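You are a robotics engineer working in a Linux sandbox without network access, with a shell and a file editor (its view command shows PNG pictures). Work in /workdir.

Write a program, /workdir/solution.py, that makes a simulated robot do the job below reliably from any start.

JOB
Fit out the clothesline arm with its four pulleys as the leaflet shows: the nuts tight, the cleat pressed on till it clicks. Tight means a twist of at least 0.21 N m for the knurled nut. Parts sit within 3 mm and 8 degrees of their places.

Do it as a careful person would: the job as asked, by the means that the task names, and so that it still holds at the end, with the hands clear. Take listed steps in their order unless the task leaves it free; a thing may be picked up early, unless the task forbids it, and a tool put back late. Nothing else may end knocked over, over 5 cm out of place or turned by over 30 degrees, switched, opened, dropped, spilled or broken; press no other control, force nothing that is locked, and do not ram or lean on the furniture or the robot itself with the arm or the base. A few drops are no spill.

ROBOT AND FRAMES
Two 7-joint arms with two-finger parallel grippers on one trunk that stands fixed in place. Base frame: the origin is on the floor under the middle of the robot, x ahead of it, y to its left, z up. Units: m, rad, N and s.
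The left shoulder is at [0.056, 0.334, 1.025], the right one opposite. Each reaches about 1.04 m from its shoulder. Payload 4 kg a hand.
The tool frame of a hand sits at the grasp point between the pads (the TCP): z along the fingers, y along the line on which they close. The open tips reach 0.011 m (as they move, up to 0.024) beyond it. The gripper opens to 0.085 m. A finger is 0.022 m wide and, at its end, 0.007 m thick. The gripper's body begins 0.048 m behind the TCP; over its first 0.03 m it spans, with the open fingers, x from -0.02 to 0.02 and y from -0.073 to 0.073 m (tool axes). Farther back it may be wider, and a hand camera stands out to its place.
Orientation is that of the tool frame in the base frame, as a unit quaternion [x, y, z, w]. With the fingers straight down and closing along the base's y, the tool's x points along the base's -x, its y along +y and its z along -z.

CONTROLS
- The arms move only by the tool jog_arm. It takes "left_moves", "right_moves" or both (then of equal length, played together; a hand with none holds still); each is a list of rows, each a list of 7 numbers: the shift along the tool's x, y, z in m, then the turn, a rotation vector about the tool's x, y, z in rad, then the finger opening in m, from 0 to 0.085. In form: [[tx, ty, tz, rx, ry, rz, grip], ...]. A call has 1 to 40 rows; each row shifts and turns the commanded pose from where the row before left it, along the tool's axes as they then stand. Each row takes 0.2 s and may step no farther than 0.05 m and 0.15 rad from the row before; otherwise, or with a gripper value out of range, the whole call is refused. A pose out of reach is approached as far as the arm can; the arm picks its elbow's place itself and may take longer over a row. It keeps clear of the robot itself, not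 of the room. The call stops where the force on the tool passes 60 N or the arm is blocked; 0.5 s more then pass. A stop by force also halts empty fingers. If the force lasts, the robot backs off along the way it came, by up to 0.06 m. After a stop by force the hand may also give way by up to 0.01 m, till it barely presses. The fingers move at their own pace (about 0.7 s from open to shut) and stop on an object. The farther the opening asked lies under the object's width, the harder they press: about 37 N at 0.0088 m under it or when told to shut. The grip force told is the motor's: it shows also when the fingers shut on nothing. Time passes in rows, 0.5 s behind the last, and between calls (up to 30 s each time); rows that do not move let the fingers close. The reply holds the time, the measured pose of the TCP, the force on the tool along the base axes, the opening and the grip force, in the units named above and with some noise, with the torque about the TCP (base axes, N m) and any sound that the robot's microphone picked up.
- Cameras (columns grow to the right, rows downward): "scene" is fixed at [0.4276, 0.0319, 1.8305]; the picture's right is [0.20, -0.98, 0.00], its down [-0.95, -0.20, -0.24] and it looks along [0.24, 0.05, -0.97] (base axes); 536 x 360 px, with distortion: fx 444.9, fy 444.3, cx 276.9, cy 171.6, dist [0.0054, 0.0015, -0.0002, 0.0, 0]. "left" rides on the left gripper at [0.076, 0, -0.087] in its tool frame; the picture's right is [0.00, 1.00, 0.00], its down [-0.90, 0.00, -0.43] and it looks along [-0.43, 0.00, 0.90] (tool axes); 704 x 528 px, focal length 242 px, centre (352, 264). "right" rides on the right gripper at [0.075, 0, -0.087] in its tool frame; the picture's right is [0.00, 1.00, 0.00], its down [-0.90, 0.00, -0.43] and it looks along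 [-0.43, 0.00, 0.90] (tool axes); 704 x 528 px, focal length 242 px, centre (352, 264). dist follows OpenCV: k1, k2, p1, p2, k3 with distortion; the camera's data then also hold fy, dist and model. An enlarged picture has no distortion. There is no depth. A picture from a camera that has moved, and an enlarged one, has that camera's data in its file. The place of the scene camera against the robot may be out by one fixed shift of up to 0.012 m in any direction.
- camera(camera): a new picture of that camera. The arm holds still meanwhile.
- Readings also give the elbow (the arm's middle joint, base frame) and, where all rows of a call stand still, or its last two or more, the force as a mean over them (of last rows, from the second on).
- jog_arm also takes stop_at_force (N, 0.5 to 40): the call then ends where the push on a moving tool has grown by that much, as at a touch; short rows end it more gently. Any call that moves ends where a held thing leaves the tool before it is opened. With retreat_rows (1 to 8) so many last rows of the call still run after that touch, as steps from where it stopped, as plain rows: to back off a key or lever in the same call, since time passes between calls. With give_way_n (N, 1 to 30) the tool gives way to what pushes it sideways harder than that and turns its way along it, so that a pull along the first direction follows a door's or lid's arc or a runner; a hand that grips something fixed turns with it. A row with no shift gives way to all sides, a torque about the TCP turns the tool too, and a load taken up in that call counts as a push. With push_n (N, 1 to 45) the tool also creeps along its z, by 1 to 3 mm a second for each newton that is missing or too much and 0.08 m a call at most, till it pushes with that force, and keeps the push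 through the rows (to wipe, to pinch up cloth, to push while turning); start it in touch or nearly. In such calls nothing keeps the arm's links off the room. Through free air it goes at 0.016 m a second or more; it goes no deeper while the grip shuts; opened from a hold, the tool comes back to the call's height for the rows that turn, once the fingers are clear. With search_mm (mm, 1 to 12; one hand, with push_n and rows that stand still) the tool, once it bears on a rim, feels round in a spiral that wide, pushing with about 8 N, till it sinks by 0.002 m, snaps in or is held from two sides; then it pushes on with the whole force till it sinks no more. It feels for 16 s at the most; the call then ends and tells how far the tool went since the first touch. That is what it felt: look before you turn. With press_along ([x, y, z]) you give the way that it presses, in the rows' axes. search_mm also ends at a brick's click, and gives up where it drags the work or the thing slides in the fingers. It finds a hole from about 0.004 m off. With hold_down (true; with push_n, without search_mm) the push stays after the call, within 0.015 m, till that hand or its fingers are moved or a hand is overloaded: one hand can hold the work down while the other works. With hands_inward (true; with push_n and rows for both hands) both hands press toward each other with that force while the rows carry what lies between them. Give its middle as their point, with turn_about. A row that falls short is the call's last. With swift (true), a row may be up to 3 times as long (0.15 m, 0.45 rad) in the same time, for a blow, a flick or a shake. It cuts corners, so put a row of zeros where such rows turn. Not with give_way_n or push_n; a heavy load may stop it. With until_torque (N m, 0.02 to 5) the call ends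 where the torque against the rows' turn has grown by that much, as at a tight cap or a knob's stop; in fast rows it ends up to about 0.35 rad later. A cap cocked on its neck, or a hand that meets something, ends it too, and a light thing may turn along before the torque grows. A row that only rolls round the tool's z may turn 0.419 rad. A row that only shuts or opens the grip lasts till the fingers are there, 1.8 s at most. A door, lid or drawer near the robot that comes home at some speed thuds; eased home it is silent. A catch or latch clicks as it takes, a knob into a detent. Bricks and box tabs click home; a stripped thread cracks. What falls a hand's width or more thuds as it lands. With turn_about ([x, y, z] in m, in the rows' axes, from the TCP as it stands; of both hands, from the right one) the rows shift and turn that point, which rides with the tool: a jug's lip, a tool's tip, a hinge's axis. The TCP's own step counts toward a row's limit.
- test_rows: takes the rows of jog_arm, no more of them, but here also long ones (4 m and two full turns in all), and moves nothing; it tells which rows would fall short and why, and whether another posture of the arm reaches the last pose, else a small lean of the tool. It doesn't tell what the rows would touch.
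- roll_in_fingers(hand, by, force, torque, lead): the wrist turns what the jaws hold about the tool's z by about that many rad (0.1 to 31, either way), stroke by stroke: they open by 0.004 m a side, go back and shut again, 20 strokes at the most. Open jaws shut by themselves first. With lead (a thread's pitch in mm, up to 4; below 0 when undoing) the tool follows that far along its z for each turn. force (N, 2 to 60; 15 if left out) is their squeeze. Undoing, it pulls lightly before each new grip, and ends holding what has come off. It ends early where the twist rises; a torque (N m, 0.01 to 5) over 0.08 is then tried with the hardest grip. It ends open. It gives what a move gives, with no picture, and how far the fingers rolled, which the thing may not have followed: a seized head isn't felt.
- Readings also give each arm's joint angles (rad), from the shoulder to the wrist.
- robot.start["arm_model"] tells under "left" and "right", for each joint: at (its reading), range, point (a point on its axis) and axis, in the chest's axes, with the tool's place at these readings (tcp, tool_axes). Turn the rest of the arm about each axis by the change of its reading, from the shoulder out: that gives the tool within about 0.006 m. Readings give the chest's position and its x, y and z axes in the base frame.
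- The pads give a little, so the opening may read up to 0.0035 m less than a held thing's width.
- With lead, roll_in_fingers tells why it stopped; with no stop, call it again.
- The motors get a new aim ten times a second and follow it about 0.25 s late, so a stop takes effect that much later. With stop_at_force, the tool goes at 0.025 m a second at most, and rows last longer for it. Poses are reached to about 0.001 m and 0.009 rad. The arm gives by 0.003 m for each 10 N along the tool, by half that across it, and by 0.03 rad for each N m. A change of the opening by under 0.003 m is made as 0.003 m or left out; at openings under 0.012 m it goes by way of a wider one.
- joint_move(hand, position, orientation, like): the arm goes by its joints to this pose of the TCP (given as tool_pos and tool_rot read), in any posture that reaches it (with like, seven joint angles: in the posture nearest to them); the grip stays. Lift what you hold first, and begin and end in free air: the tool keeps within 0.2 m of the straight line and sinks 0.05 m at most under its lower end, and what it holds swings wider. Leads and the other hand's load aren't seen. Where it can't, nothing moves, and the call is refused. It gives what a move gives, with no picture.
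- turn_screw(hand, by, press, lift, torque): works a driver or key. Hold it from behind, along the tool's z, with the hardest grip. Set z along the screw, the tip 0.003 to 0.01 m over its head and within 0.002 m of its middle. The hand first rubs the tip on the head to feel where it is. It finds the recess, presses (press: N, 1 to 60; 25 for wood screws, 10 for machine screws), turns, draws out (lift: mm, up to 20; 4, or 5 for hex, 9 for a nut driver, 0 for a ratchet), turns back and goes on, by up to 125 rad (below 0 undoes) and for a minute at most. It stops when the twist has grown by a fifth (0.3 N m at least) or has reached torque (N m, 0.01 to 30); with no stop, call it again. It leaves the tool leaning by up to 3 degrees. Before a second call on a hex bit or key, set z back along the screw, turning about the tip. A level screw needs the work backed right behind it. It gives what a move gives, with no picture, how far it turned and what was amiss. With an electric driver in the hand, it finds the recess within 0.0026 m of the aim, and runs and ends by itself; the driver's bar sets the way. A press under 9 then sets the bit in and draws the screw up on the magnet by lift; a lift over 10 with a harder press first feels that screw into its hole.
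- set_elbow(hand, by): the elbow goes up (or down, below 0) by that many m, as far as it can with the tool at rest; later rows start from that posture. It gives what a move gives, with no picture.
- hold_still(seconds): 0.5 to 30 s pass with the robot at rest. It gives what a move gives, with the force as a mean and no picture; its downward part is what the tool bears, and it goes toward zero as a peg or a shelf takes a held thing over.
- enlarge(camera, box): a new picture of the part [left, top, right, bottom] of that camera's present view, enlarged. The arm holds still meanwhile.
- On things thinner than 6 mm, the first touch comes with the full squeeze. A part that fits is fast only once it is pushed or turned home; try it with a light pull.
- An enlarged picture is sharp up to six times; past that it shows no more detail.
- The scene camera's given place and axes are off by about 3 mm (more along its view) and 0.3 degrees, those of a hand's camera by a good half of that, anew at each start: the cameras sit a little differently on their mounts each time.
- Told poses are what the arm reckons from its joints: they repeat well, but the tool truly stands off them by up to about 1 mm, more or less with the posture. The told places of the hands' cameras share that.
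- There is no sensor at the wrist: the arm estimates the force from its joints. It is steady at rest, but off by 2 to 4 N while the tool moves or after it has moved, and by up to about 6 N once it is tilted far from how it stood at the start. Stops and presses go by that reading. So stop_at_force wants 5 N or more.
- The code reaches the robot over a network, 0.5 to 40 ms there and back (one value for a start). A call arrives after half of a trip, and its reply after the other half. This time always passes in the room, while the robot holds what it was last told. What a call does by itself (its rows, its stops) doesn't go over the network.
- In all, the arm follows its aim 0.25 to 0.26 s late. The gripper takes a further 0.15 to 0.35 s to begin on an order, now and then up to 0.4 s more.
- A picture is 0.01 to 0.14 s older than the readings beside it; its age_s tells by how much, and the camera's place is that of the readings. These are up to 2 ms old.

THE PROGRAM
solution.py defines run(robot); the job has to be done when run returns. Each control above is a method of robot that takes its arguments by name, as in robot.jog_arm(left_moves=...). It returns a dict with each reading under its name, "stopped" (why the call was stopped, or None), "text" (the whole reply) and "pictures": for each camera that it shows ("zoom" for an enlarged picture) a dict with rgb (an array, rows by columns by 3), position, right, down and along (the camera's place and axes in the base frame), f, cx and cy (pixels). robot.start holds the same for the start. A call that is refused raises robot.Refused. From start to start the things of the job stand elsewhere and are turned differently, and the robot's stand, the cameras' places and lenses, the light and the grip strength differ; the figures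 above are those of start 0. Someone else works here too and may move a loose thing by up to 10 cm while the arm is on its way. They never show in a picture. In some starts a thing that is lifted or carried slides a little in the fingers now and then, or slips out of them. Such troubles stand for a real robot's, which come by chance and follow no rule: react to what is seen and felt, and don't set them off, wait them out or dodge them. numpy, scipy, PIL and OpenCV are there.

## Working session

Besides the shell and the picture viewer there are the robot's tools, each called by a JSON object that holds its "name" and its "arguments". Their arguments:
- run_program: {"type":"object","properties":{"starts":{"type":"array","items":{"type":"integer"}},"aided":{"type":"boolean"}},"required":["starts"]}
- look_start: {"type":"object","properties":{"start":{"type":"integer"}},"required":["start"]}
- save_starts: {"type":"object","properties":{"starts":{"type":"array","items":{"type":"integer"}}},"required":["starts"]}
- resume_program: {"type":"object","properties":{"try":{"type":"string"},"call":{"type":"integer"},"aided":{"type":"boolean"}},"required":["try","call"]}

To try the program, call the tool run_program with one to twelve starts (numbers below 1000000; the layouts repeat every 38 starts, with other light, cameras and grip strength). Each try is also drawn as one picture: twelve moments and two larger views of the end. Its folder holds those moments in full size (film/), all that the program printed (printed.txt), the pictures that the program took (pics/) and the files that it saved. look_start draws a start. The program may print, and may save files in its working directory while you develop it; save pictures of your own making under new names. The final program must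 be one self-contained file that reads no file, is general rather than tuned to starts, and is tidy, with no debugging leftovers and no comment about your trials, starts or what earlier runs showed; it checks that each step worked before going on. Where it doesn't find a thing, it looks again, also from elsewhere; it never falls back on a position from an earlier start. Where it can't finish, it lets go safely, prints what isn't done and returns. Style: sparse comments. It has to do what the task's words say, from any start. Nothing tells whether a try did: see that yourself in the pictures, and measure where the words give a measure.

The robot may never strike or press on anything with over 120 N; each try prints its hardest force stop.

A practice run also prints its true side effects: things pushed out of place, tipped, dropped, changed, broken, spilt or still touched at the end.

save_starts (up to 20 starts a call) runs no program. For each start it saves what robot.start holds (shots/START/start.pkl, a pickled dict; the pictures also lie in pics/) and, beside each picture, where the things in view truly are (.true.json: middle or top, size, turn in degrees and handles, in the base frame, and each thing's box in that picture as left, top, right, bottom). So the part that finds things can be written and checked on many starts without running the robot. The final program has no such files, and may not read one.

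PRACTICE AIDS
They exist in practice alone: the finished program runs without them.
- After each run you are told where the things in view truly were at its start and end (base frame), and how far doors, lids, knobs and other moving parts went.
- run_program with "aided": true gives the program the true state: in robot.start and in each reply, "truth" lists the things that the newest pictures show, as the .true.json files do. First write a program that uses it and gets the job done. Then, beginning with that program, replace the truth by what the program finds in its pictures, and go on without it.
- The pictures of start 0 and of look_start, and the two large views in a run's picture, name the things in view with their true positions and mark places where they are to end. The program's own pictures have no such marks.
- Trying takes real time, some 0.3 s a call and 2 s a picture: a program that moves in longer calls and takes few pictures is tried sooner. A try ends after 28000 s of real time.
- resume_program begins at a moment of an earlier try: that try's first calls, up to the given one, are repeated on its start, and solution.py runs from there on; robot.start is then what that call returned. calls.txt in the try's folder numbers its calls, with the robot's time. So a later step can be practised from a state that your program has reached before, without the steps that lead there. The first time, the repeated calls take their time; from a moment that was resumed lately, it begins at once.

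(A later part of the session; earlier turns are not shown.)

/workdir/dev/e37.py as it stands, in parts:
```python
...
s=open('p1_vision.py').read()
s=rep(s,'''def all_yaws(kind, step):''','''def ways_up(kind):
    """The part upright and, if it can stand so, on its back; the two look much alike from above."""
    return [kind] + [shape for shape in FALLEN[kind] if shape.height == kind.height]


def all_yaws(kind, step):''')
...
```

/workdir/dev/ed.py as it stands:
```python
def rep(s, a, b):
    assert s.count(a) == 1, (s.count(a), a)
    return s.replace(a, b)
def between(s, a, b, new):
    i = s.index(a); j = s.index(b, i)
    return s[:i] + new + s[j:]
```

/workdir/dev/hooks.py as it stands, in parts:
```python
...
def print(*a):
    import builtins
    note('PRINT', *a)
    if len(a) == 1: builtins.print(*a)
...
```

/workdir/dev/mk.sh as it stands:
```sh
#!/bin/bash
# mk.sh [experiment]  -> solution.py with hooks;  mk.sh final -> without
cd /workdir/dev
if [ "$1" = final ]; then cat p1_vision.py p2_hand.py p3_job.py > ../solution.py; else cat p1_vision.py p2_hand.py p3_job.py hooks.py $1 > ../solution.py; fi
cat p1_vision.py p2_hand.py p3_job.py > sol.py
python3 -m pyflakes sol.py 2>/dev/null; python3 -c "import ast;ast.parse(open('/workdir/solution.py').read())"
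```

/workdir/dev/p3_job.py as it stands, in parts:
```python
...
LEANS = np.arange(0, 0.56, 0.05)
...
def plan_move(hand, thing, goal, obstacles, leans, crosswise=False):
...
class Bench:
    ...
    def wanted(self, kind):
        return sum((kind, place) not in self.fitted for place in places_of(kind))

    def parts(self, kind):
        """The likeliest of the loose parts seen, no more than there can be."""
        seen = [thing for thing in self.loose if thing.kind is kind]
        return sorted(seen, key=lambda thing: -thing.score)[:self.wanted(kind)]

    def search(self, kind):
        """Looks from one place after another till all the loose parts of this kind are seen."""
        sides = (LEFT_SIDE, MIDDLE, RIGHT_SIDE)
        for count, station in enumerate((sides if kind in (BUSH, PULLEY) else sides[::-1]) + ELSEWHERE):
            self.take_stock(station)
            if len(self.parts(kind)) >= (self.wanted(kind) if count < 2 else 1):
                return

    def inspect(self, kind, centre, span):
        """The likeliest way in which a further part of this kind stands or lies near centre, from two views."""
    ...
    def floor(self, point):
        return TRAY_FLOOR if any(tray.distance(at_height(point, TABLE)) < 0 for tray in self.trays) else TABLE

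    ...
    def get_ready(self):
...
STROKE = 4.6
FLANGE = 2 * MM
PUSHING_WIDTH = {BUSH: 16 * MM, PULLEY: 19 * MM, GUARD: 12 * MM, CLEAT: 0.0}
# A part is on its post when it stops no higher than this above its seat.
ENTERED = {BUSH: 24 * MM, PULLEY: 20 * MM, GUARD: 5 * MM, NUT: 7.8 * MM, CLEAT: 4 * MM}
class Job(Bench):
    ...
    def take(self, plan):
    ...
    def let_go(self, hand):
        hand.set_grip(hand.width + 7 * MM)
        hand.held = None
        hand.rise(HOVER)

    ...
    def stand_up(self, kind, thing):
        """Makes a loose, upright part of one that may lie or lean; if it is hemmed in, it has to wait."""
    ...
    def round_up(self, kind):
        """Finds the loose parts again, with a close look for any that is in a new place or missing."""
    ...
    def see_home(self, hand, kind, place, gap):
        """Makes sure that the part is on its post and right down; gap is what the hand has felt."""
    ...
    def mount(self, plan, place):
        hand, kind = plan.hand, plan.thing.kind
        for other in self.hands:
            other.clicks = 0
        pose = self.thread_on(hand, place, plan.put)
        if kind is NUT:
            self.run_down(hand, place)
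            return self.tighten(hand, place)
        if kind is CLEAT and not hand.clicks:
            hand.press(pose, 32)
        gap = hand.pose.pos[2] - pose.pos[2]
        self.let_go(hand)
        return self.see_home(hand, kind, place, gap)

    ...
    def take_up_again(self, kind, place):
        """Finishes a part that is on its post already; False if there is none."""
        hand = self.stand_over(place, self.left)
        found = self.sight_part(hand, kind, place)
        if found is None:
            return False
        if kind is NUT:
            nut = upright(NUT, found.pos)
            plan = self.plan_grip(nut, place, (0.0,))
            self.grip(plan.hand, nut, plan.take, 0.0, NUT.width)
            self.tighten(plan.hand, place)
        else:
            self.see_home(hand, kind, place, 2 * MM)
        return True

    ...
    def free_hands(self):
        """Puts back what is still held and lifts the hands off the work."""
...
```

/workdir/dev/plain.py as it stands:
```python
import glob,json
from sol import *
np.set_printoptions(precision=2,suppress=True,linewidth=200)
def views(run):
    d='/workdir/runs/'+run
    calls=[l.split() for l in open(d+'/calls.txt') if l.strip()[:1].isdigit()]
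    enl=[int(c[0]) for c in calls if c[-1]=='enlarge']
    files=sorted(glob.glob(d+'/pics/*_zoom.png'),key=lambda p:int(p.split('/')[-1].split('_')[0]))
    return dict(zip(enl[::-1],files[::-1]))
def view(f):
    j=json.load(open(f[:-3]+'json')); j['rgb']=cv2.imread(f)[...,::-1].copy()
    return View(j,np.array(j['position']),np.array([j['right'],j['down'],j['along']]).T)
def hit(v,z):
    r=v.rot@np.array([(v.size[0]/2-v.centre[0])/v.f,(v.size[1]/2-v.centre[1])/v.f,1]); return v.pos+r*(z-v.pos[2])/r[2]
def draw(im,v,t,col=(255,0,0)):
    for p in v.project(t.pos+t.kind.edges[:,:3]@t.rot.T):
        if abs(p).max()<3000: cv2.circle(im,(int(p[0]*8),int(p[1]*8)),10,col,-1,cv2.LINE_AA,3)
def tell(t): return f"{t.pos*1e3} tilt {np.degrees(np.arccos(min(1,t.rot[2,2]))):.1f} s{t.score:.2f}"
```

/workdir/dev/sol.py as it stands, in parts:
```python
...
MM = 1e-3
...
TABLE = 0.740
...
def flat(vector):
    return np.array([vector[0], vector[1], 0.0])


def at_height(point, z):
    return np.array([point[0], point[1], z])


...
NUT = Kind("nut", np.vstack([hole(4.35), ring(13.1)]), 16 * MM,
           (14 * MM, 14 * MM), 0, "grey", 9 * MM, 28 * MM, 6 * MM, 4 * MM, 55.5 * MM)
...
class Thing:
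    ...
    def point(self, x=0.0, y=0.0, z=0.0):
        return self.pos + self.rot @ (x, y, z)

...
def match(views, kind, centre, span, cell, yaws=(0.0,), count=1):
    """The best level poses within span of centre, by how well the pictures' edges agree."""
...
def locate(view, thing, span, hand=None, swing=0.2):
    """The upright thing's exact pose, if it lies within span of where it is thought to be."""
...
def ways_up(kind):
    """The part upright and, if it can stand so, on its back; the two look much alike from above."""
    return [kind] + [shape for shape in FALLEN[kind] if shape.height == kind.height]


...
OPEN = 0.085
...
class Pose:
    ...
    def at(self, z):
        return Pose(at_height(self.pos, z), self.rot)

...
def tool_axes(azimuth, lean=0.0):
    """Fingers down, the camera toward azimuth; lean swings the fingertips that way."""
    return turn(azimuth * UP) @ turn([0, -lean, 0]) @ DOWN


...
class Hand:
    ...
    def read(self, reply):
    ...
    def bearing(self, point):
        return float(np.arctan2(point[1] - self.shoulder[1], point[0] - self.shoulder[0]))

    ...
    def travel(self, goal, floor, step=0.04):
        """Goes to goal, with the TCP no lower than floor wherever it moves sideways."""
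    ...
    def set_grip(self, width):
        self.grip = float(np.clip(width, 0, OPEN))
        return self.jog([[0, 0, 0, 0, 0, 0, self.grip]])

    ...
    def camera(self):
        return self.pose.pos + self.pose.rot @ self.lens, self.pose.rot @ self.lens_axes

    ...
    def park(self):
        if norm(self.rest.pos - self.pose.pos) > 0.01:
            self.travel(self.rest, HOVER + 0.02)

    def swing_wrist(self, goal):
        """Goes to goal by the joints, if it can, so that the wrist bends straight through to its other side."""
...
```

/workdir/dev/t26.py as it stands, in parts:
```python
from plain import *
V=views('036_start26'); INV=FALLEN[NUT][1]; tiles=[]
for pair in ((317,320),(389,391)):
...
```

{"name": "run_program", "arguments": {"starts": [24,22,5], "aided": true}}

```text
start 24: the program ran to its end; ended at 355 s after 236 calls; force stops 0; side effects: none; picture: runs/037_start24/film.png
truly, at the start (base frame, m): clothesline arm middle [0.687, -0.061, 0.77], turned -89.0 degrees; pulley bush middle [0.573, 0.364, 0.753], turned -95.0 degrees; line pulley middle [0.725, 0.319, 0.751], turned -95.0 degrees; line guard middle [0.737, -0.315, 0.758], turned -97.0 degrees; pulley bush middle [0.568, 0.31, 0.753], turned -95.0 degrees; line pulley middle [0.716, 0.219, 0.751], turned -95.0 degrees; line guard middle [0.731, -0.369, 0.758], turned -97.0 degrees; pulley bush middle [0.563, 0.256, 0.753], turned -95.0 degrees; line pulley middle [0.64, 0.327, 0.751], turned -95.0 degrees; line guard middle [0.725, -0.423, 0.758], turned -97.0 degrees; pulley bush middle [0.558, 0.203, 0.753], turned -95.0 degrees; line pulley middle [0.631, 0.227, 0.751], turned -95.0 degrees; line guard middle [0.718, -0.476, 0.758], turned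 -97.0 degrees; knurled nut middle [0.655, -0.306, 0.752], turned -97.0 degrees; knurled nut middle [0.649, -0.359, 0.752], turned -97.0 degrees; knurled nut middle [0.642, -0.413, 0.752], turned -97.0 degrees
truly, at the end (base frame, m): clothesline arm middle [0.664, -0.071, 0.77], turned -86.0 degrees; pulley bush middle [0.673, -0.182, 0.767], turned 133.0 degrees; line pulley middle [0.672, -0.182, 0.768], turned -136.0 degrees; line guard middle [0.737, -0.315, 0.758], turned -97.0 degrees; line pulley middle [0.66, -0.022, 0.768], turned -104.0 degrees; line guard middle [0.731, -0.369, 0.758], turned -97.0 degrees; pulley bush middle [0.66, -0.022, 0.768], turned -119.0 degrees; line pulley middle [0.666, -0.102, 0.768], turned -131.0 degrees; line guard middle [0.725, -0.423, 0.758], turned -97.0 degrees; pulley bush middle [0.666, -0.102, 0.767], turned -121.0 degrees; line pulley middle [0.655, 0.057, 0.768], turned -112.0 degrees; line guard middle [0.718, -0.476, 0.758], turned -97.0 degrees; knurled nut middle [0.655, -0.306, 0.752], turned -97.0 degrees; knurled nut middle [0.649, -0.359, 0.752], turned -97.0 degrees; knurled nut middle [0.642, -0.413, 0.752], turned -97.0 degrees; knurled nut middle [0.636, -0.466, 0.752], turned -97.0 degrees
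the bush was not gripped; trying again
0 [1.7 2.7 0. ] [('pulley', [655, 58, 778], -111.0, 18)] 162 171 -> [('y bush', [655, 56, 768], -118.0, 0), ('pulley', [655, 57, 768], -112.0, 2)]
1 [-3.6  0.3  0. ] [('pulley', [660, -23, 777], -104.0, 12)] 181 191 -> [('pulley', [660, -22, 768], -104.0, 2), ('y bush', [660, -22, 768], -119.0, 0)]
2 [-1.5  3.2  0. ] [('pulley', [667, -101, 779], -133.0, 19)] 201 212 -> [('pulley', [666, -102, 768], -131.0, 2), ('y bush', [666, -102, 767], -121.0, 0)]
3 [2.6 1.5 0. ] [('pulley', [673, -181, 780], -137.0, 20)] 223 236 -> [('y bush', [673, -182, 767], 133.0, 0), ('pulley', [672, -182, 768], -136.0, 1)]

start 22: the program ran to its end; ended at 269 s after 187 calls; force stops 0; side effects: none; picture: runs/037_start22/film.png
truly, at the start (base frame, m): clothesline arm middle [0.624, -0.053, 0.77], turned -84.0 degrees; pulley bush middle [0.48, 0.372, 0.753], turned -97.0 degrees; line pulley middle [0.631, 0.322, 0.751], turned -97.0 degrees; line guard middle [0.644, -0.295, 0.758], turned -87.0 degrees; pulley bush middle [0.473, 0.319, 0.753], turned -97.0 degrees; line pulley middle [0.618, 0.223, 0.751], turned -97.0 degrees; line guard middle [0.647, -0.348, 0.758], turned -87.0 degrees; pulley bush middle [0.466, 0.265, 0.753], turned -97.0 degrees; line pulley middle [0.545, 0.333, 0.751], turned -97.0 degrees; line guard middle [0.65, -0.402, 0.758], turned -87.0 degrees; pulley bush middle [0.459, 0.212, 0.753], turned -97.0 degrees; line pulley middle [0.533, 0.233, 0.751], turned -97.0 degrees; line guard middle [0.653, -0.456, 0.758], turned -87.0 degrees; knurled nut middle [0.561, -0.299, 0.752], turned -87.0 degrees; knurled nut middle [0.564, -0.353, 0.752], turned -87.0 degrees; knurled nut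 middle [0.567, -0.407, 0.752], turned -87.0 degrees
truly, at the end (base frame, m): clothesline arm middle [0.623, -0.053, 0.77], turned -84.0 degrees; pulley bush middle [0.635, -0.164, 0.767], turned 142.0 degrees; line pulley middle [0.635, -0.164, 0.768], turned -143.0 degrees; line guard middle [0.644, -0.295, 0.758], turned -87.0 degrees; line pulley middle [0.61, 0.074, 0.768], turned -112.0 degrees; line guard middle [0.647, -0.348, 0.758], turned -87.0 degrees; pulley bush middle [0.618, -0.005, 0.768], turned -119.0 degrees; line pulley middle [0.627, -0.085, 0.771], turned -131.0 degrees; line guard middle [0.65, -0.402, 0.758], turned -87.0 degrees; pulley bush middle [0.627, -0.085, 0.767], turned -167.0 degrees; line pulley middle [0.618, -0.005, 0.768], turned -116.0 degrees; line guard middle [0.653, -0.456, 0.758], turned -87.0 degrees; knurled nut middle [0.561, -0.299, 0.752], turned -87.0 degrees; knurled nut middle [0.564, -0.353, 0.752], turned -87.0 degrees; knurled nut middle [0.567, -0.407, 0.752], turned -87.0 degrees; knurled nut middle [0.57, -0.461, 0.752], turned -87.0 degrees
0 [ 0.9 -3.7  0. ] [('pulley', [610, 73, 778], -113.0, 20)] 122 131 -> [('y bush', [610, 74, 768], -117.0, 0), ('pulley', [610, 74, 768], -112.0, 2)]
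1 [1.4 1.8 0. ] [('pulley', [619, -5, 778], -116.0, 12)] 142 151 -> [('y bush', [618, -5, 768], -119.0, 0), ('pulley', [618, -5, 768], -116.0, 1)]
2 [0.9 2.8 0. ] [('pulley', [627, -85, 771], -131.0, 4)] 162 166 -> [('pulley', [627, -85, 771], -131.0, 4), ('y bush', [627, -85, 767], -167.0, 0)]
3 [2.5 2.2 0. ] [('pulley', [637, -164, 779], -137.0, 18)] 177 187 -> [('y bush', [635, -164, 767], 142.0, 0), ('pulley', [635, -164, 768], -143.0, 1)]

start 5: the program ran to its end; ended at 234 s after 171 calls; force stops 0; side effects: none; picture: runs/037_start5/film.png
truly, at the start (base frame, m): clothesline arm middle [0.661, 0.102, 0.77], turned -87.0 degrees; pulley bush middle [0.527, 0.502, 0.753], turned -90.0 degrees; line pulley middle [0.682, 0.47, 0.751], turned -90.0 degrees; line guard middle [0.715, -0.143, 0.758], turned -78.0 degrees; pulley bush middle [0.526, 0.448, 0.753], turned -90.0 degrees; line pulley middle [0.682, 0.37, 0.751], turned -90.0 degrees; line guard middle [0.727, -0.195, 0.758], turned -78.0 degrees; pulley bush middle [0.526, 0.394, 0.753], turned -90.0 degrees; line pulley middle [0.596, 0.47, 0.751], turned -90.0 degrees; line guard middle [0.739, -0.248, 0.758], turned -78.0 degrees; pulley bush middle [0.526, 0.34, 0.753], turned -90.0 degrees; line pulley middle [0.596, 0.37, 0.751], turned -90.0 degrees; line guard middle [0.75, -0.301, 0.758], turned -78.0 degrees; knurled nut middle [0.634, -0.16, 0.752], turned -78.0 degrees; knurled nut middle [0.646, -0.213, 0.752], turned -78.0 degrees; knurled nut middle [0.657, -0.266, 0.752], turned -78.0 degrees
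truly, at the end (base frame, m): clothesline arm middle [0.66, 0.102, 0.77], turned -87.0 degrees; pulley bush middle [0.662, 0.07, 0.767], turned 176.0 degrees; line pulley middle [0.654, 0.42, 0.751], turned -95.0 degrees; line guard middle [0.715, -0.143, 0.758], turned -78.0 degrees; pulley bush middle [0.653, 0.23, 0.768], turned -117.0 degrees; line pulley middle [0.653, 0.23, 0.768], turned -98.0 degrees; line guard middle [0.727, -0.195, 0.758], turned -78.0 degrees; pulley bush middle [0.658, 0.15, 0.768], turned -115.0 degrees; line pulley middle [0.663, 0.07, 0.768], turned -130.0 degrees; line guard middle [0.739, -0.248, 0.758], turned -78.0 degrees; pulley bush middle [0.665, -0.01, 0.767], turned 169.0 degrees; line pulley middle [0.665, -0.01, 0.768], turned -123.0 degrees; line guard middle [0.75, -0.301, 0.758], turned -78.0 degrees; knurled nut middle [0.634, -0.16, 0.752], turned -78.0 degrees; knurled nut middle [0.646, -0.213, 0.752], turned -78.0 degrees; knurled nut middle [0.657, -0.266, 0.752], turned -78.0 degrees
0 [ 3.2 -0.8  0. ] [('pulley', [653, 230, 768], -98.0, 1)] 119 123 -> [('y bush', [654, 230, 768], -117.0, 0), ('pulley', [653, 230, 768], -98.0, 1)]
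1 Trouble('the pulley was not gripped') [('y bush', [659, 150, 768], -115.0, 0)]
2 [ 2.6 -0.1  0. ] [('pulley', [663, 70, 779], -129.0, 8)] 141 151 -> [('y bush', [663, 70, 767], 176.0, 0), ('pulley', [663, 70, 768], -129.0, 2)]
3 [-3.6 -1.   0. ] [('pulley', [665, -10, 780], -120.0, 19)] 161 171 -> [('y bush', [665, -10, 767], 169.0, 0), ('pulley', [665, -10, 768], -123.0, 2)]
```

```bash
cd /workdir/runs; grep -hE "SIGHT_PART|  -> |PUSH_HOME" 037_start22/notes.txt | grep -A1 -E "SIGHT_PART.*pulley|PUSH" | grep -v '^--' | cut -c1-110; python3 - <<'EOF'
import re,glob,numpy as np
for kind in ('bush','pulley','guard','nut','cleat'):
    z=[]
    for f in glob.glob('/workdir/runs/03[125]_*/notes.txt'):
        L=[l for l in open(f) if not l.startswith(('    @','  #'))]
        for a,b in zip(L,L[1:]):
            if a.startswith('SIGHT_PART') and kind in a and b.startswith('  -> '+kind):
                z.append((float(re.search(r'\[(.*?)\]',b)[1].split()[2]),float(re.search(r'tilt (\S+)',b)[1]),float(re.search(r' s(\d\S+)',b)[1])))
    z=np.array(z); print(kind,len(z)); print(np.round(np.percentile(z,[0,5,50,90,95,98,100],axis=0).T,2))
EOF
```

```text
SIGHT_PART [124]  pulley 0
  -> pulley [609.68  70.43 784.82] yaw -0.0 tilt 19.7 s0.97 [ 0.34 -0.    0.  ]
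PUSH_HOME [125]  pulley 0 0.00981585905567317
SIGHT_PART [129]  pulley 0
  -> pulley [609.56  73.84 774.38] yaw -83.7 tilt 1.4 s0.93 [-0.   -0.03 -1.46]
SIGHT_PART [144]  pulley 1
  -> pulley [619.56  -3.75 784.95] yaw -0.6 tilt 12.1 s0.99 [-0.18  0.11  0.  ]
PUSH_HOME [145]  pulley 1 0.009947618745983156
SIGHT_PART [149]  pulley 1
  -> pulley [618.27  -4.81 775.37] yaw -83.7 tilt 0.4 s0.94 [-0.   -0.01 -1.46]
SIGHT_PART [164]  pulley 2
  -> pulley [627.33 -85.15 777.87] yaw -83.7 tilt 2.4 s1.00 [-0.04  0.02 -1.46]
SIGHT_PART [179]  pulley 3
  -> pulley [ 639.22 -163.07  785.89] yaw -1.1 tilt 17.8 s0.89 [-0.13  0.28  0.  ]
PUSH_HOME [180]  pulley 3 0.01089354594413039
SIGHT_PART [185]  pulley 3
  -> pulley [ 635.   -163.9   775.39] yaw -83.7 tilt 0.1 s0.92 [-0.   -0.   -1.46]
bush 96
[[7.7456e+02 7.7575e+02 7.7662e+02 7.7743e+02 7.7751e+02 7.7763e+02
  7.7801e+02]
 [0.0000e+00 1.0000e-01 2.0000e-01 4.0000e-01 6.2000e-01 8.1000e-01
  1.0000e+00]
 [7.3000e-01 7.4000e-01 7.8000e-01 8.2000e-01 8.3000e-01 8.3000e-01
  9.1000e-01]]
pulley 186
[[7.7336e+02 7.7404e+02 7.7622e+02 7.8957e+02 7.8998e+02 7.9020e+02
  7.9122e+02]
 [1.0000e-01 2.0000e-01 6.0000e-01 1.1000e+00 1.3000e+00 1.6000e+00
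  1.7000e+00]
 [7.6000e-01 8.2000e-01 9.0000e-01 9.4000e-01 9.5000e-01 9.6000e-01
  9.8000e-01]]
guard 98
[[7.7689e+02 7.7781e+02 7.7968e+02 7.8070e+02 7.8106e+02 7.8132e+02
  7.8155e+02]
 [0.0000e+00 2.0000e-01 5.0000e-01 1.2900e+00 2.1300e+00 3.3200e+00
  3.9000e+00]
 [7.4000e-01 7.7000e-01 8.2000e-01 8.8000e-01 8.9000e-01 9.1000e-01
  9.1000e-01]]
nut 110
[[7.9289e+02 7.9421e+02 7.9547e+02 7.9638e+02 7.9664e+02 7.9747e+02
  7.9900e+02]
 [0.0000e+00 1.0000e-01 3.0000e-01 6.1000e-01 8.0000e-01 1.1000e+00
  1.4000e+00]
 [7.2000e-01 7.6000e-01 9.3000e-01 9.6000e-01 9.7000e-01 9.7000e-01
  9.9000e-01]]
cleat 22
[[7.7684e+02 7.7968e+02 7.8254e+02 7.8439e+02 7.8460e+02 7.8473e+02
  7.8482e+02]
 [1.0000e-01 2.0000e-01 1.5500e+00 3.5000e+00 4.1600e+00 4.2000e+00
  4.2000e+00]
 [5.7000e-01 5.9000e-01 7.6000e-01 8.8000e-01 9.2000e-01 9.3000e-01
  9.3000e-01]]
```

```bash
cd /workdir/dev; cat > e39.py <<'EOF'
from ed import *
s=open('p3_job.py').read()
s=rep(s,'''FLANGE = 2 * MM
''','''FLANGE = 2 * MM
UNFELT = 2 * MM       # the gap assumed under a part that no hand has felt go down
''')
s=rep(s,'''        gap = hand.pose.pos[2] - pose.pos[2]
        self.let_go(hand)
''','''        gap = hand.pose.pos[2] - pose.pos[2] if hand.loaded else UNFELT
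        self.let_go(hand)
''')
s=rep(s,'self.see_home(hand, kind, place, 2 * MM)','self.see_home(hand, kind, place, UNFELT)')
open('p3_job.py','w').write(s)
EOF
grep -q UNFELT p3_job.py || python3 e39.py
cat > x15.py <<'EOF'
def exp(robot):
    import builtins
    job = Job(robot)
    job.get_ready()
    rng = np.random.default_rng(int(abs(job.rail.pos[0]) * 1e6))
    for kind in [NUT, NUT, NUT]:
        try:
            obstacles = job.obstacles()
            plans = [p for h in job.hands for t in job.parts(kind) if job.floor(t.pos) > TABLE for p in plan_move(h, t, t, obstacles, LEANS)]
            if not plans: continue
            plan = min(plans, key=lambda p: p.cost)
            job.take(plan); hand = plan.hand
            start = hand.aim
            target = job.rail.point(rng.uniform(0, 0.24)) - (0.09, 0, 0)
            way = flat(target - start.pos)
            w = min(OPEN, plan.width + 5 * MM)
            p = at_height(start.pos + rng.uniform(0.2, 1) * way, 0.82)
            q = Pose(p, tool_axes(hand.bearing(p) + rng.uniform(-0.3, 0.3), plan.lean + rng.uniform(1.3, 1.55))); hand.swing_wrist(q.at(0.89)); hand.travel(q, 0.86)
            hand.set_grip(w)
            hand.width = 0
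            job.free_hands()
            hand.read(robot.hold_still(seconds=1)); robot.camera(camera='scene')
            tilts = lambda: [t['tilt'] for t in SPY.truth if 'nut' in t['name']]
            before = tilts()
            n0, t0 = SPY.n, SPY.clock
            for attempt in range(3):
                try:
                    job.round_up(kind)
                    if len(job.parts(kind)) == job.wanted(kind): break
                    builtins.print(' short')
                    job.stand_up(kind, job.inspect(kind, job.mishap, 0.085))
                    break
                except Trouble as e:
                    builtins.print(' ', e); job.free_hands()
            job.left.park(); job.right.park(); robot.camera(camera='scene')
            builtins.print(kind.name, n0, SPY.n, int(SPY.clock - t0), 's', len(job.parts(kind)), before, '->', tilts())
        except Trouble as e:
            builtins.print(kind.name, e); job.free_hands()
DEV = exp
EOF
./mk.sh x15.py; awk 'length>120' p?_*.py
cat > t39.py <<'EOF'
from plain import *
V=views('036_start26')
for pair in ((317,320),(389,391)):
    vs=[view(V[n]) for n in pair]; c=hit(vs[0],0.75)
    for f in (0,4):
        best=match(vs,NUT,at_height(c,TABLE+f*MM+NUT.height),0.035,0.7*MM)[0]
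        print(pair,f,[round(sum(locate(v,replace(best,kind=s),3*MM).score for v in vs),2) for s in ways_up(NUT)])
EOF
python3 t39.py
```

```text
(317, 320) 0 [1.08, 1.58]
(317, 320) 4 [0.99, 1.48]
(389, 391) 0 [1.84, 0.6]
(389, 391) 4 [1.79, 0.49]
```

{"name": "run_program", "arguments": {"starts": [26,22,5,9], "aided": true}}

```text
start 26: the program ran to its end; ended at 291 s after 161 calls; force stops 0; side effects: none; picture: runs/038_start26/film.png
truly, at the start (base frame, m): clothesline arm middle [0.694, 0.077, 0.77], turned -88.0 degrees; pulley bush middle [0.504, 0.476, 0.753], turned -74.0 degrees; line pulley middle [0.663, 0.49, 0.751], turned -74.0 degrees; line guard middle [0.683, -0.163, 0.758], turned -86.0 degrees; pulley bush middle [0.519, 0.424, 0.753], turned -74.0 degrees; line pulley middle [0.691, 0.394, 0.751], turned -74.0 degrees; line guard middle [0.686, -0.216, 0.758], turned -86.0 degrees; pulley bush middle [0.534, 0.372, 0.753], turned -74.0 degrees; line pulley middle [0.58, 0.466, 0.751], turned -74.0 degrees; line guard middle [0.689, -0.27, 0.758], turned -86.0 degrees; pulley bush middle [0.55, 0.32, 0.753], turned -74.0 degrees; line pulley middle [0.608, 0.37, 0.751], turned -74.0 degrees; line guard middle [0.693, -0.324, 0.758], turned -86.0 degrees; knurled nut middle [0.6, -0.168, 0.752], turned -86.0 degrees; knurled nut middle [0.603, -0.222, 0.752], turned -86.0 degrees; knurled nut middle [0.607, -0.276, 0.752], turned -86.0 degrees
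truly, at the end (base frame, m): clothesline arm middle [0.694, 0.077, 0.77], turned -88.0 degrees; pulley bush middle [0.504, 0.476, 0.753], turned -74.0 degrees; line pulley middle [0.663, 0.49, 0.751], turned -74.0 degrees; line guard middle [0.683, -0.163, 0.758], turned -86.0 degrees; pulley bush middle [0.519, 0.424, 0.753], turned -74.0 degrees; line pulley middle [0.691, 0.394, 0.751], turned -74.0 degrees; line guard middle [0.686, -0.216, 0.758], turned -86.0 degrees; pulley bush middle [0.534, 0.372, 0.753], turned -74.0 degrees; line pulley middle [0.58, 0.466, 0.751], turned -74.0 degrees; line guard middle [0.689, -0.27, 0.758], turned -86.0 degrees; pulley bush middle [0.55, 0.32, 0.753], turned -74.0 degrees; line pulley middle [0.608, 0.37, 0.751], turned -74.0 degrees; line guard middle [0.693, -0.324, 0.758], turned -86.0 degrees; knurled nut middle [0.607, -0.248, 0.752], turned -87.0 degrees; knurled nut middle [0.556, 0.147, 0.748], turned -67.0 degrees; knurled nut middle [0.537, 0.12, 0.748], turned 158.0 degrees
 short
  the nut was not gripped
nut 60 127 126 s 4 [0, 0, 180] -> [0, 0, 0]
nut 142 153 20 s 4 [0, 0, 0] -> [0, 0, 0]
nut the nut was not gripped

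start 22: the program ran to its end; ended at 409 s after 204 calls; force stops 0; side effects: none; picture: runs/038_start22/film.png
truly, at the start (base frame, m): clothesline arm middle [0.624, -0.053, 0.77], turned -84.0 degrees; pulley bush middle [0.48, 0.372, 0.753], turned -97.0 degrees; line pulley middle [0.631, 0.322, 0.751], turned -97.0 degrees; line guard middle [0.644, -0.295, 0.758], turned -87.0 degrees; pulley bush middle [0.473, 0.319, 0.753], turned -97.0 degrees; line pulley middle [0.618, 0.223, 0.751], turned -97.0 degrees; line guard middle [0.647, -0.348, 0.758], turned -87.0 degrees; pulley bush middle [0.466, 0.265, 0.753], turned -97.0 degrees; line pulley middle [0.545, 0.333, 0.751], turned -97.0 degrees; line guard middle [0.65, -0.402, 0.758], turned -87.0 degrees; pulley bush middle [0.459, 0.212, 0.753], turned -97.0 degrees; line pulley middle [0.533, 0.233, 0.751], turned -97.0 degrees; line guard middle [0.653, -0.456, 0.758], turned -87.0 degrees; knurled nut middle [0.561, -0.299, 0.752], turned -87.0 degrees; knurled nut middle [0.564, -0.353, 0.752], turned -87.0 degrees; knurled nut middle [0.567, -0.407, 0.752], turned -87.0 degrees
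truly, at the end (base frame, m): clothesline arm middle [0.624, -0.053, 0.77], turned -84.0 degrees; pulley bush middle [0.48, 0.372, 0.753], turned -97.0 degrees; line pulley middle [0.631, 0.322, 0.751], turned -97.0 degrees; line guard middle [0.644, -0.295, 0.758], turned -87.0 degrees; pulley bush middle [0.473, 0.319, 0.753], turned -97.0 degrees; line pulley middle [0.618, 0.223, 0.751], turned -97.0 degrees; line guard middle [0.647, -0.348, 0.758], turned -87.0 degrees; pulley bush middle [0.466, 0.265, 0.753], turned -97.0 degrees; line pulley middle [0.545, 0.333, 0.751], turned -97.0 degrees; line guard middle [0.65, -0.402, 0.758], turned -87.0 degrees; pulley bush middle [0.459, 0.212, 0.753], turned -97.0 degrees; line pulley middle [0.533, 0.233, 0.751], turned -97.0 degrees; line guard middle [0.653, -0.456, 0.758], turned -87.0 degrees; knurled nut middle [0.561, -0.299, 0.752], turned -87.0 degrees; knurled nut middle [0.502, -0.058, 0.748], turned -162.0 degrees; knurled nut middle [0.497, 0.062, 0.748], turned -64.0 degrees
nut 60 116 123 s 4 [0, 0, 76] -> [0, 0, 0]
nut 132 190 124 s 4 [0, 180, 0] -> [0, 0, 0]
nut the right hand did not get there: out of reach

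start 5: the program ran to its end; ended at 271 s after 146 calls; force stops 0; side effects: none; picture: runs/038_start5/film.png
truly, at the start (base frame, m): clothesline arm middle [0.661, 0.102, 0.77], turned -87.0 degrees; pulley bush middle [0.527, 0.502, 0.753], turned -90.0 degrees; line pulley middle [0.682, 0.47, 0.751], turned -90.0 degrees; line guard middle [0.715, -0.143, 0.758], turned -78.0 degrees; pulley bush middle [0.526, 0.448, 0.753], turned -90.0 degrees; line pulley middle [0.682, 0.37, 0.751], turned -90.0 degrees; line guard middle [0.727, -0.195, 0.758], turned -78.0 degrees; pulley bush middle [0.526, 0.394, 0.753], turned -90.0 degrees; line pulley middle [0.596, 0.47, 0.751], turned -90.0 degrees; line guard middle [0.739, -0.248, 0.758], turned -78.0 degrees; pulley bush middle [0.526, 0.34, 0.753], turned -90.0 degrees; line pulley middle [0.596, 0.37, 0.751], turned -90.0 degrees; line guard middle [0.75, -0.301, 0.758], turned -78.0 degrees; knurled nut middle [0.634, -0.16, 0.752], turned -78.0 degrees; knurled nut middle [0.646, -0.213, 0.752], turned -78.0 degrees; knurled nut middle [0.657, -0.266, 0.752], turned -78.0 degrees
truly, at the end (base frame, m): clothesline arm middle [0.661, 0.102, 0.77], turned -87.0 degrees; pulley bush middle [0.527, 0.502, 0.753], turned -90.0 degrees; line pulley middle [0.682, 0.47, 0.751], turned -90.0 degrees; line guard middle [0.725, -0.141, 0.758], turned -74.0 degrees; pulley bush middle [0.526, 0.448, 0.753], turned -90.0 degrees; line pulley middle [0.682, 0.37, 0.751], turned -90.0 degrees; line guard middle [0.727, -0.195, 0.758], turned -78.0 degrees; pulley bush middle [0.526, 0.394, 0.753], turned -90.0 degrees; line pulley middle [0.596, 0.47, 0.751], turned -90.0 degrees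; line guard middle [0.739, -0.248, 0.758], turned -78.0 degrees; pulley bush middle [0.526, 0.34, 0.753], turned -90.0 degrees; line pulley middle [0.596, 0.37, 0.751], turned -90.0 degrees; line guard middle [0.75, -0.301, 0.758], turned -78.0 degrees; knurled nut middle [0.634, -0.16, 0.752], turned -78.0 degrees; knurled nut middle [0.585, -0.185, 0.752], turned -80.0 degrees; knurled nut middle [0.678, -0.161, 0.752], turned -52.0 degrees
nut 60 68 12 s 4 [0, 0, 0] -> [0, 0, 0]
nut the nut was not gripped
 short
nut 90 146 110 s 4 [0, 0, 0] -> [0, 0, 0]

start 9: the program ran to its end; ended at 449 s after 215 calls; force stops 0; side effects: none; picture: runs/038_start9/film.png
truly, at the start (base frame, m): clothesline arm middle [0.739, 0.099, 0.77], turned -77.0 degrees; pulley bush middle [0.597, 0.506, 0.753], turned -92.0 degrees; line pulley middle [0.752, 0.47, 0.751], turned -92.0 degrees; line guard middle [0.75, -0.159, 0.758], turned -90.0 degrees; pulley bush middle [0.596, 0.452, 0.753], turned -92.0 degrees; line pulley middle [0.749, 0.37, 0.751], turned -92.0 degrees; line guard middle [0.75, -0.213, 0.758], turned -90.0 degrees; pulley bush middle [0.594, 0.399, 0.753], turned -92.0 degrees; line pulley middle [0.666, 0.473, 0.751], turned -92.0 degrees; line guard middle [0.75, -0.267, 0.758], turned -90.0 degrees; pulley bush middle [0.592, 0.345, 0.753], turned -92.0 degrees; line pulley middle [0.663, 0.373, 0.751], turned -92.0 degrees; line guard middle [0.75, -0.321, 0.758], turned -90.0 degrees; knurled nut middle [0.667, -0.159, 0.752], turned -90.0 degrees; knurled nut middle [0.667, -0.213, 0.752], turned -90.0 degrees; knurled nut middle [0.667, -0.267, 0.752], turned -90.0 degrees
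truly, at the end (base frame, m): clothesline arm middle [0.739, 0.099, 0.77], turned -77.0 degrees; pulley bush middle [0.597, 0.506, 0.753], turned -92.0 degrees; line pulley middle [0.752, 0.47, 0.751], turned -92.0 degrees; line guard middle [0.75, -0.159, 0.758], turned -90.0 degrees; pulley bush middle [0.596, 0.452, 0.753], turned -92.0 degrees; line pulley middle [0.749, 0.37, 0.751], turned -92.0 degrees; line guard middle [0.75, -0.213, 0.758], turned -90.0 degrees; pulley bush middle [0.594, 0.399, 0.753], turned -92.0 degrees; line pulley middle [0.666, 0.473, 0.751], turned -92.0 degrees; line guard middle [0.75, -0.267, 0.758], turned -90.0 degrees; pulley bush middle [0.592, 0.345, 0.753], turned -92.0 degrees; line pulley middle [0.663, 0.373, 0.751], turned -92.0 degrees; line guard middle [0.75, -0.321, 0.758], turned -90.0 degrees; knurled nut middle [0.526, -0.058, 0.748], turned 90.0 degrees; knurled nut middle [0.692, -0.004, 0.748], turned -70.0 degrees; knurled nut middle [0.532, 0.023, 0.748], turned -131.0 degrees
nut 60 69 14 s 4 [0, 0, 0] -> [0, 0, 0]
nut 84 139 126 s 4 [0, 0, 180] -> [0, 0, 0]
nut 155 215 138 s 4 [83, 0, 0] -> [0, 0, 0]
```

```bash
cd /workdir/runs; for s in 26 5; do echo == $s; grep -vE '^  #|^    @|^CAL|NOTE_HOLD|held' 038_start$s/notes.txt | sed -n '/^TAKE \[/,$p' | grep -vE 'TAKE_STOCK|  stock|FREE_HANDS|SPARE|PUT_DOWN' | cut -c1-170; done
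```

```text
== 26
TAKE [44] right nut [ 607. -274.  760.] yaw 0.0 tilt 0.0 s0.72 lean 0.00 cross False take 0.11 put 0.11 cost 0.0
ROUND_UP [60] nut
INSPECT [62] nut  0.035
  shape 2 floor 740 [('ed nut', [610, -73, 748], -57.0, 180)]
  -> nut [610.1 -71.9 756. ] yaw 0.0 tilt 0.0 s0.65 [0. 0. 0.]
STAND_UP [66] nut nut [610.1 -71.9 756. ] yaw 0.0 tilt 0.0 s0.65
  -> nut [522.  44. 756.] yaw -88.1 tilt 0.0 s1.00 [ 0.    0.   -1.54]
LAY_OUT [69] left nut [610.1 -71.9 756. ] yaw 0.0 tilt 0.0 s0.65 lean 0.00 cross False take -0.63 put -0.56 cost 0.0  0.6815081476135038
INSPECT [76] nut  0.035
  shape 2 floor 740 [('ed nut', [522, 45, 748], 19.0, 180)]
  -> nut [522.   44.7 756. ] yaw 0.0 tilt 0.0 s0.63 [0. 0. 0.]
TIP_UP [80]  nut [522.   44.7 756. ] yaw 0.0 tilt 0.0 s0.63 0.6815081476135038
INSPECT [92] nut  0.035
  shape 1 floor 759 []
  -> nut [538.8  79.7 787. ] yaw 17.2 tilt 0.0 s0.07 [0.  0.  0.3]
INSPECT [97] nut  0.085
  shape 1 floor 754 []
  -> nut [ 684.1 -139.7  782. ] yaw -88.4 tilt 0.0 s0.30 [ 0.    0.   -1.54]
INSPECT [103] nut  0.085
  shape 1 floor 754 []
  -> nut [ 683.4 -139.   782. ] yaw -85.0 tilt 0.0 s0.35 [ 0.    0.   -1.48]
STAND_UP [107] nut nut [ 683.4 -139.   782. ] yaw -85.0 tilt 0.0 s0.35
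  -> nut [525.  38. 756.] yaw -88.1 tilt 0.0 s1.00 [ 0.    0.   -1.54]
LAY_OUT [110] right nut [ 683.4 -139.   782. ] yaw -85.0 tilt 0.0 s0.35 lean 0.30 cross False take 1.66 put 1.66 cost 7.1  0.6705666904442997
TROUBLE lay_out the nut was not gripped
ROUND_UP [116] nut
INSPECT [121] nut  0.035
  shape 0 floor 744 [('ed nut', [537, 120, 748], 158.0, 0)]
  -> nut [537.6 120.4 760. ] yaw 0.0 tilt 0.0 s0.67 [0. 0. 0.]
STAND_UP [125] nut nut [537.6 120.4 760. ] yaw 0.0 tilt 0.0 s0.67
TAKE [127] right nut [ 605. -222.  760.] yaw 0.0 tilt 0.0 s0.82 lean 0.00 cross False take 0.20 put 0.20 cost 0.0
ROUND_UP [142] nut
INSPECT [147] nut  0.035
  shape 0 floor 740 [('ed nut', [556, 147, 748], -67.0, 0)]
  -> nut [556.3 147.4 756. ] yaw 0.0 tilt 0.0 s0.68 [0. 0. 0.]
STAND_UP [151] nut nut [556.3 147.4 756. ] yaw 0.0 tilt 0.0 s0.68
TAKE [153] right nut [ 602. -167.  760.] yaw 0.0 tilt 0.0 s0.81 lean 0.00 cross False take 1.52 put 1.52 cost 0.6
TROUBLE take the nut was not gripped
cpu 25.441168824
TRUTH [('ne arm', [694, 77, 770], 0), ('y bush', [504, 476, 753], 0), ('pulley', [663, 490, 751], 0), (' guard', [683, -163, 758], 0), ('y bush', [519, 424, 753], 0), ('p
== 5
TAKE [44] right nut [ 657. -265.  760.] yaw 0.0 tilt 0.0 s0.80 lean 0.00 cross False take 0.11 put 0.11 cost 0.0
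ROUND_UP [60] nut
INSPECT [62] nut  0.035
  shape 0 floor 744 [('ed nut', [678, -161, 752], -52.0, 0)]
  -> nut [ 677.3 -161.   760. ] yaw 0.0 tilt 0.0 s0.66 [0. 0. 0.]
STAND_UP [66] nut nut [ 677.3 -161.   760. ] yaw 0.0 tilt 0.0 s0.66
TAKE [68] right nut [ 646. -213.  760.] yaw 0.0 tilt 0.0 s0.80 lean 0.00 cross False take 0.20 put 0.20 cost 0.0
TROUBLE take the nut was not gripped
TAKE [75] right nut [ 669. -318.  760.] yaw 0.0 tilt 0.0 s0.76 lean 0.00 cross False take -1.37 put -1.37 cost 0.8
ROUND_UP [90] nut
INSPECT [98] nut  0.035
  shape 0 floor 744 [('ed nut', [585, -185, 752], -80.0, 0)]
  -> nut [ 585.  -184.3  760. ] yaw 0.0 tilt 0.0 s0.72 [0. 0. 0.]
STAND_UP [103] nut nut [ 585.  -184.3  760. ] yaw 0.0 tilt 0.0 s0.72
INSPECT [103] nut  0.085
  shape 1 floor 740 []
  -> nut [544.8   8.7 768. ] yaw -43.7 tilt 0.0 s0.57 [ 0.    0.   -0.76]
INSPECT [109] nut  0.085
  shape 1 floor 740 []
  -> nut [544.8   9.4 768. ] yaw -40.3 tilt 0.0 s0.55 [ 0.   0.  -0.7]
STAND_UP [113] nut nut [544.8   9.4 768. ] yaw -40.3 tilt 0.0 s0.55
  -> nut [480. -61. 756.] yaw -87.0 tilt 0.0 s1.00 [ 0.    0.   -1.52]
LAY_OUT [115] left nut [544.8   9.4 768. ] yaw -40.3 tilt 0.0 s0.55 lean 0.00 cross False take -0.70 put -0.70 cost 0.0  -0.7500039154793775
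INSPECT [122] nut  0.035
  shape 1 floor 740 []
  -> nut [478.6 -62.4 768. ] yaw -43.7 tilt 0.0 s0.57 [ 0.    0.   -0.76]
TIP_UP [128]  nut [478.6 -62.4 768. ] yaw -43.7 tilt 0.0 s0.57 -0.763185307179587
INSPECT [140] nut  0.035
  shape 0 floor 740 []
  -> nut [477.2 -61.  756. ] yaw 0.0 tilt 0.0 s0.72 [0. 0. 0.]
cpu 24.052419518999997
TRUTH [('ne arm', [661, 102, 770], 0), ('y bush', [527, 502, 753], 0), ('pulley', [682, 470, 751], 0), (' guard', [725, -141, 758], 0), ('y bush', [526, 448, 753], 0), ('
```

```bash
cd /workdir/dev; ./mk.sh final; for i in 1 2 3; do cp p${i}_*.py p$i.v039; done; awk 'length>120' ../solution.py; grep -n "print(" ../solution.py; md5sum ../solution.py
```

```text
1368:                print(f"{trouble}; trying again")
1381:        print(f"Stopped: {reason}. Not fitted: {missing}.")
9b6ea4c51f9b8e1378b2b760601dd47e  ../solution.py
```

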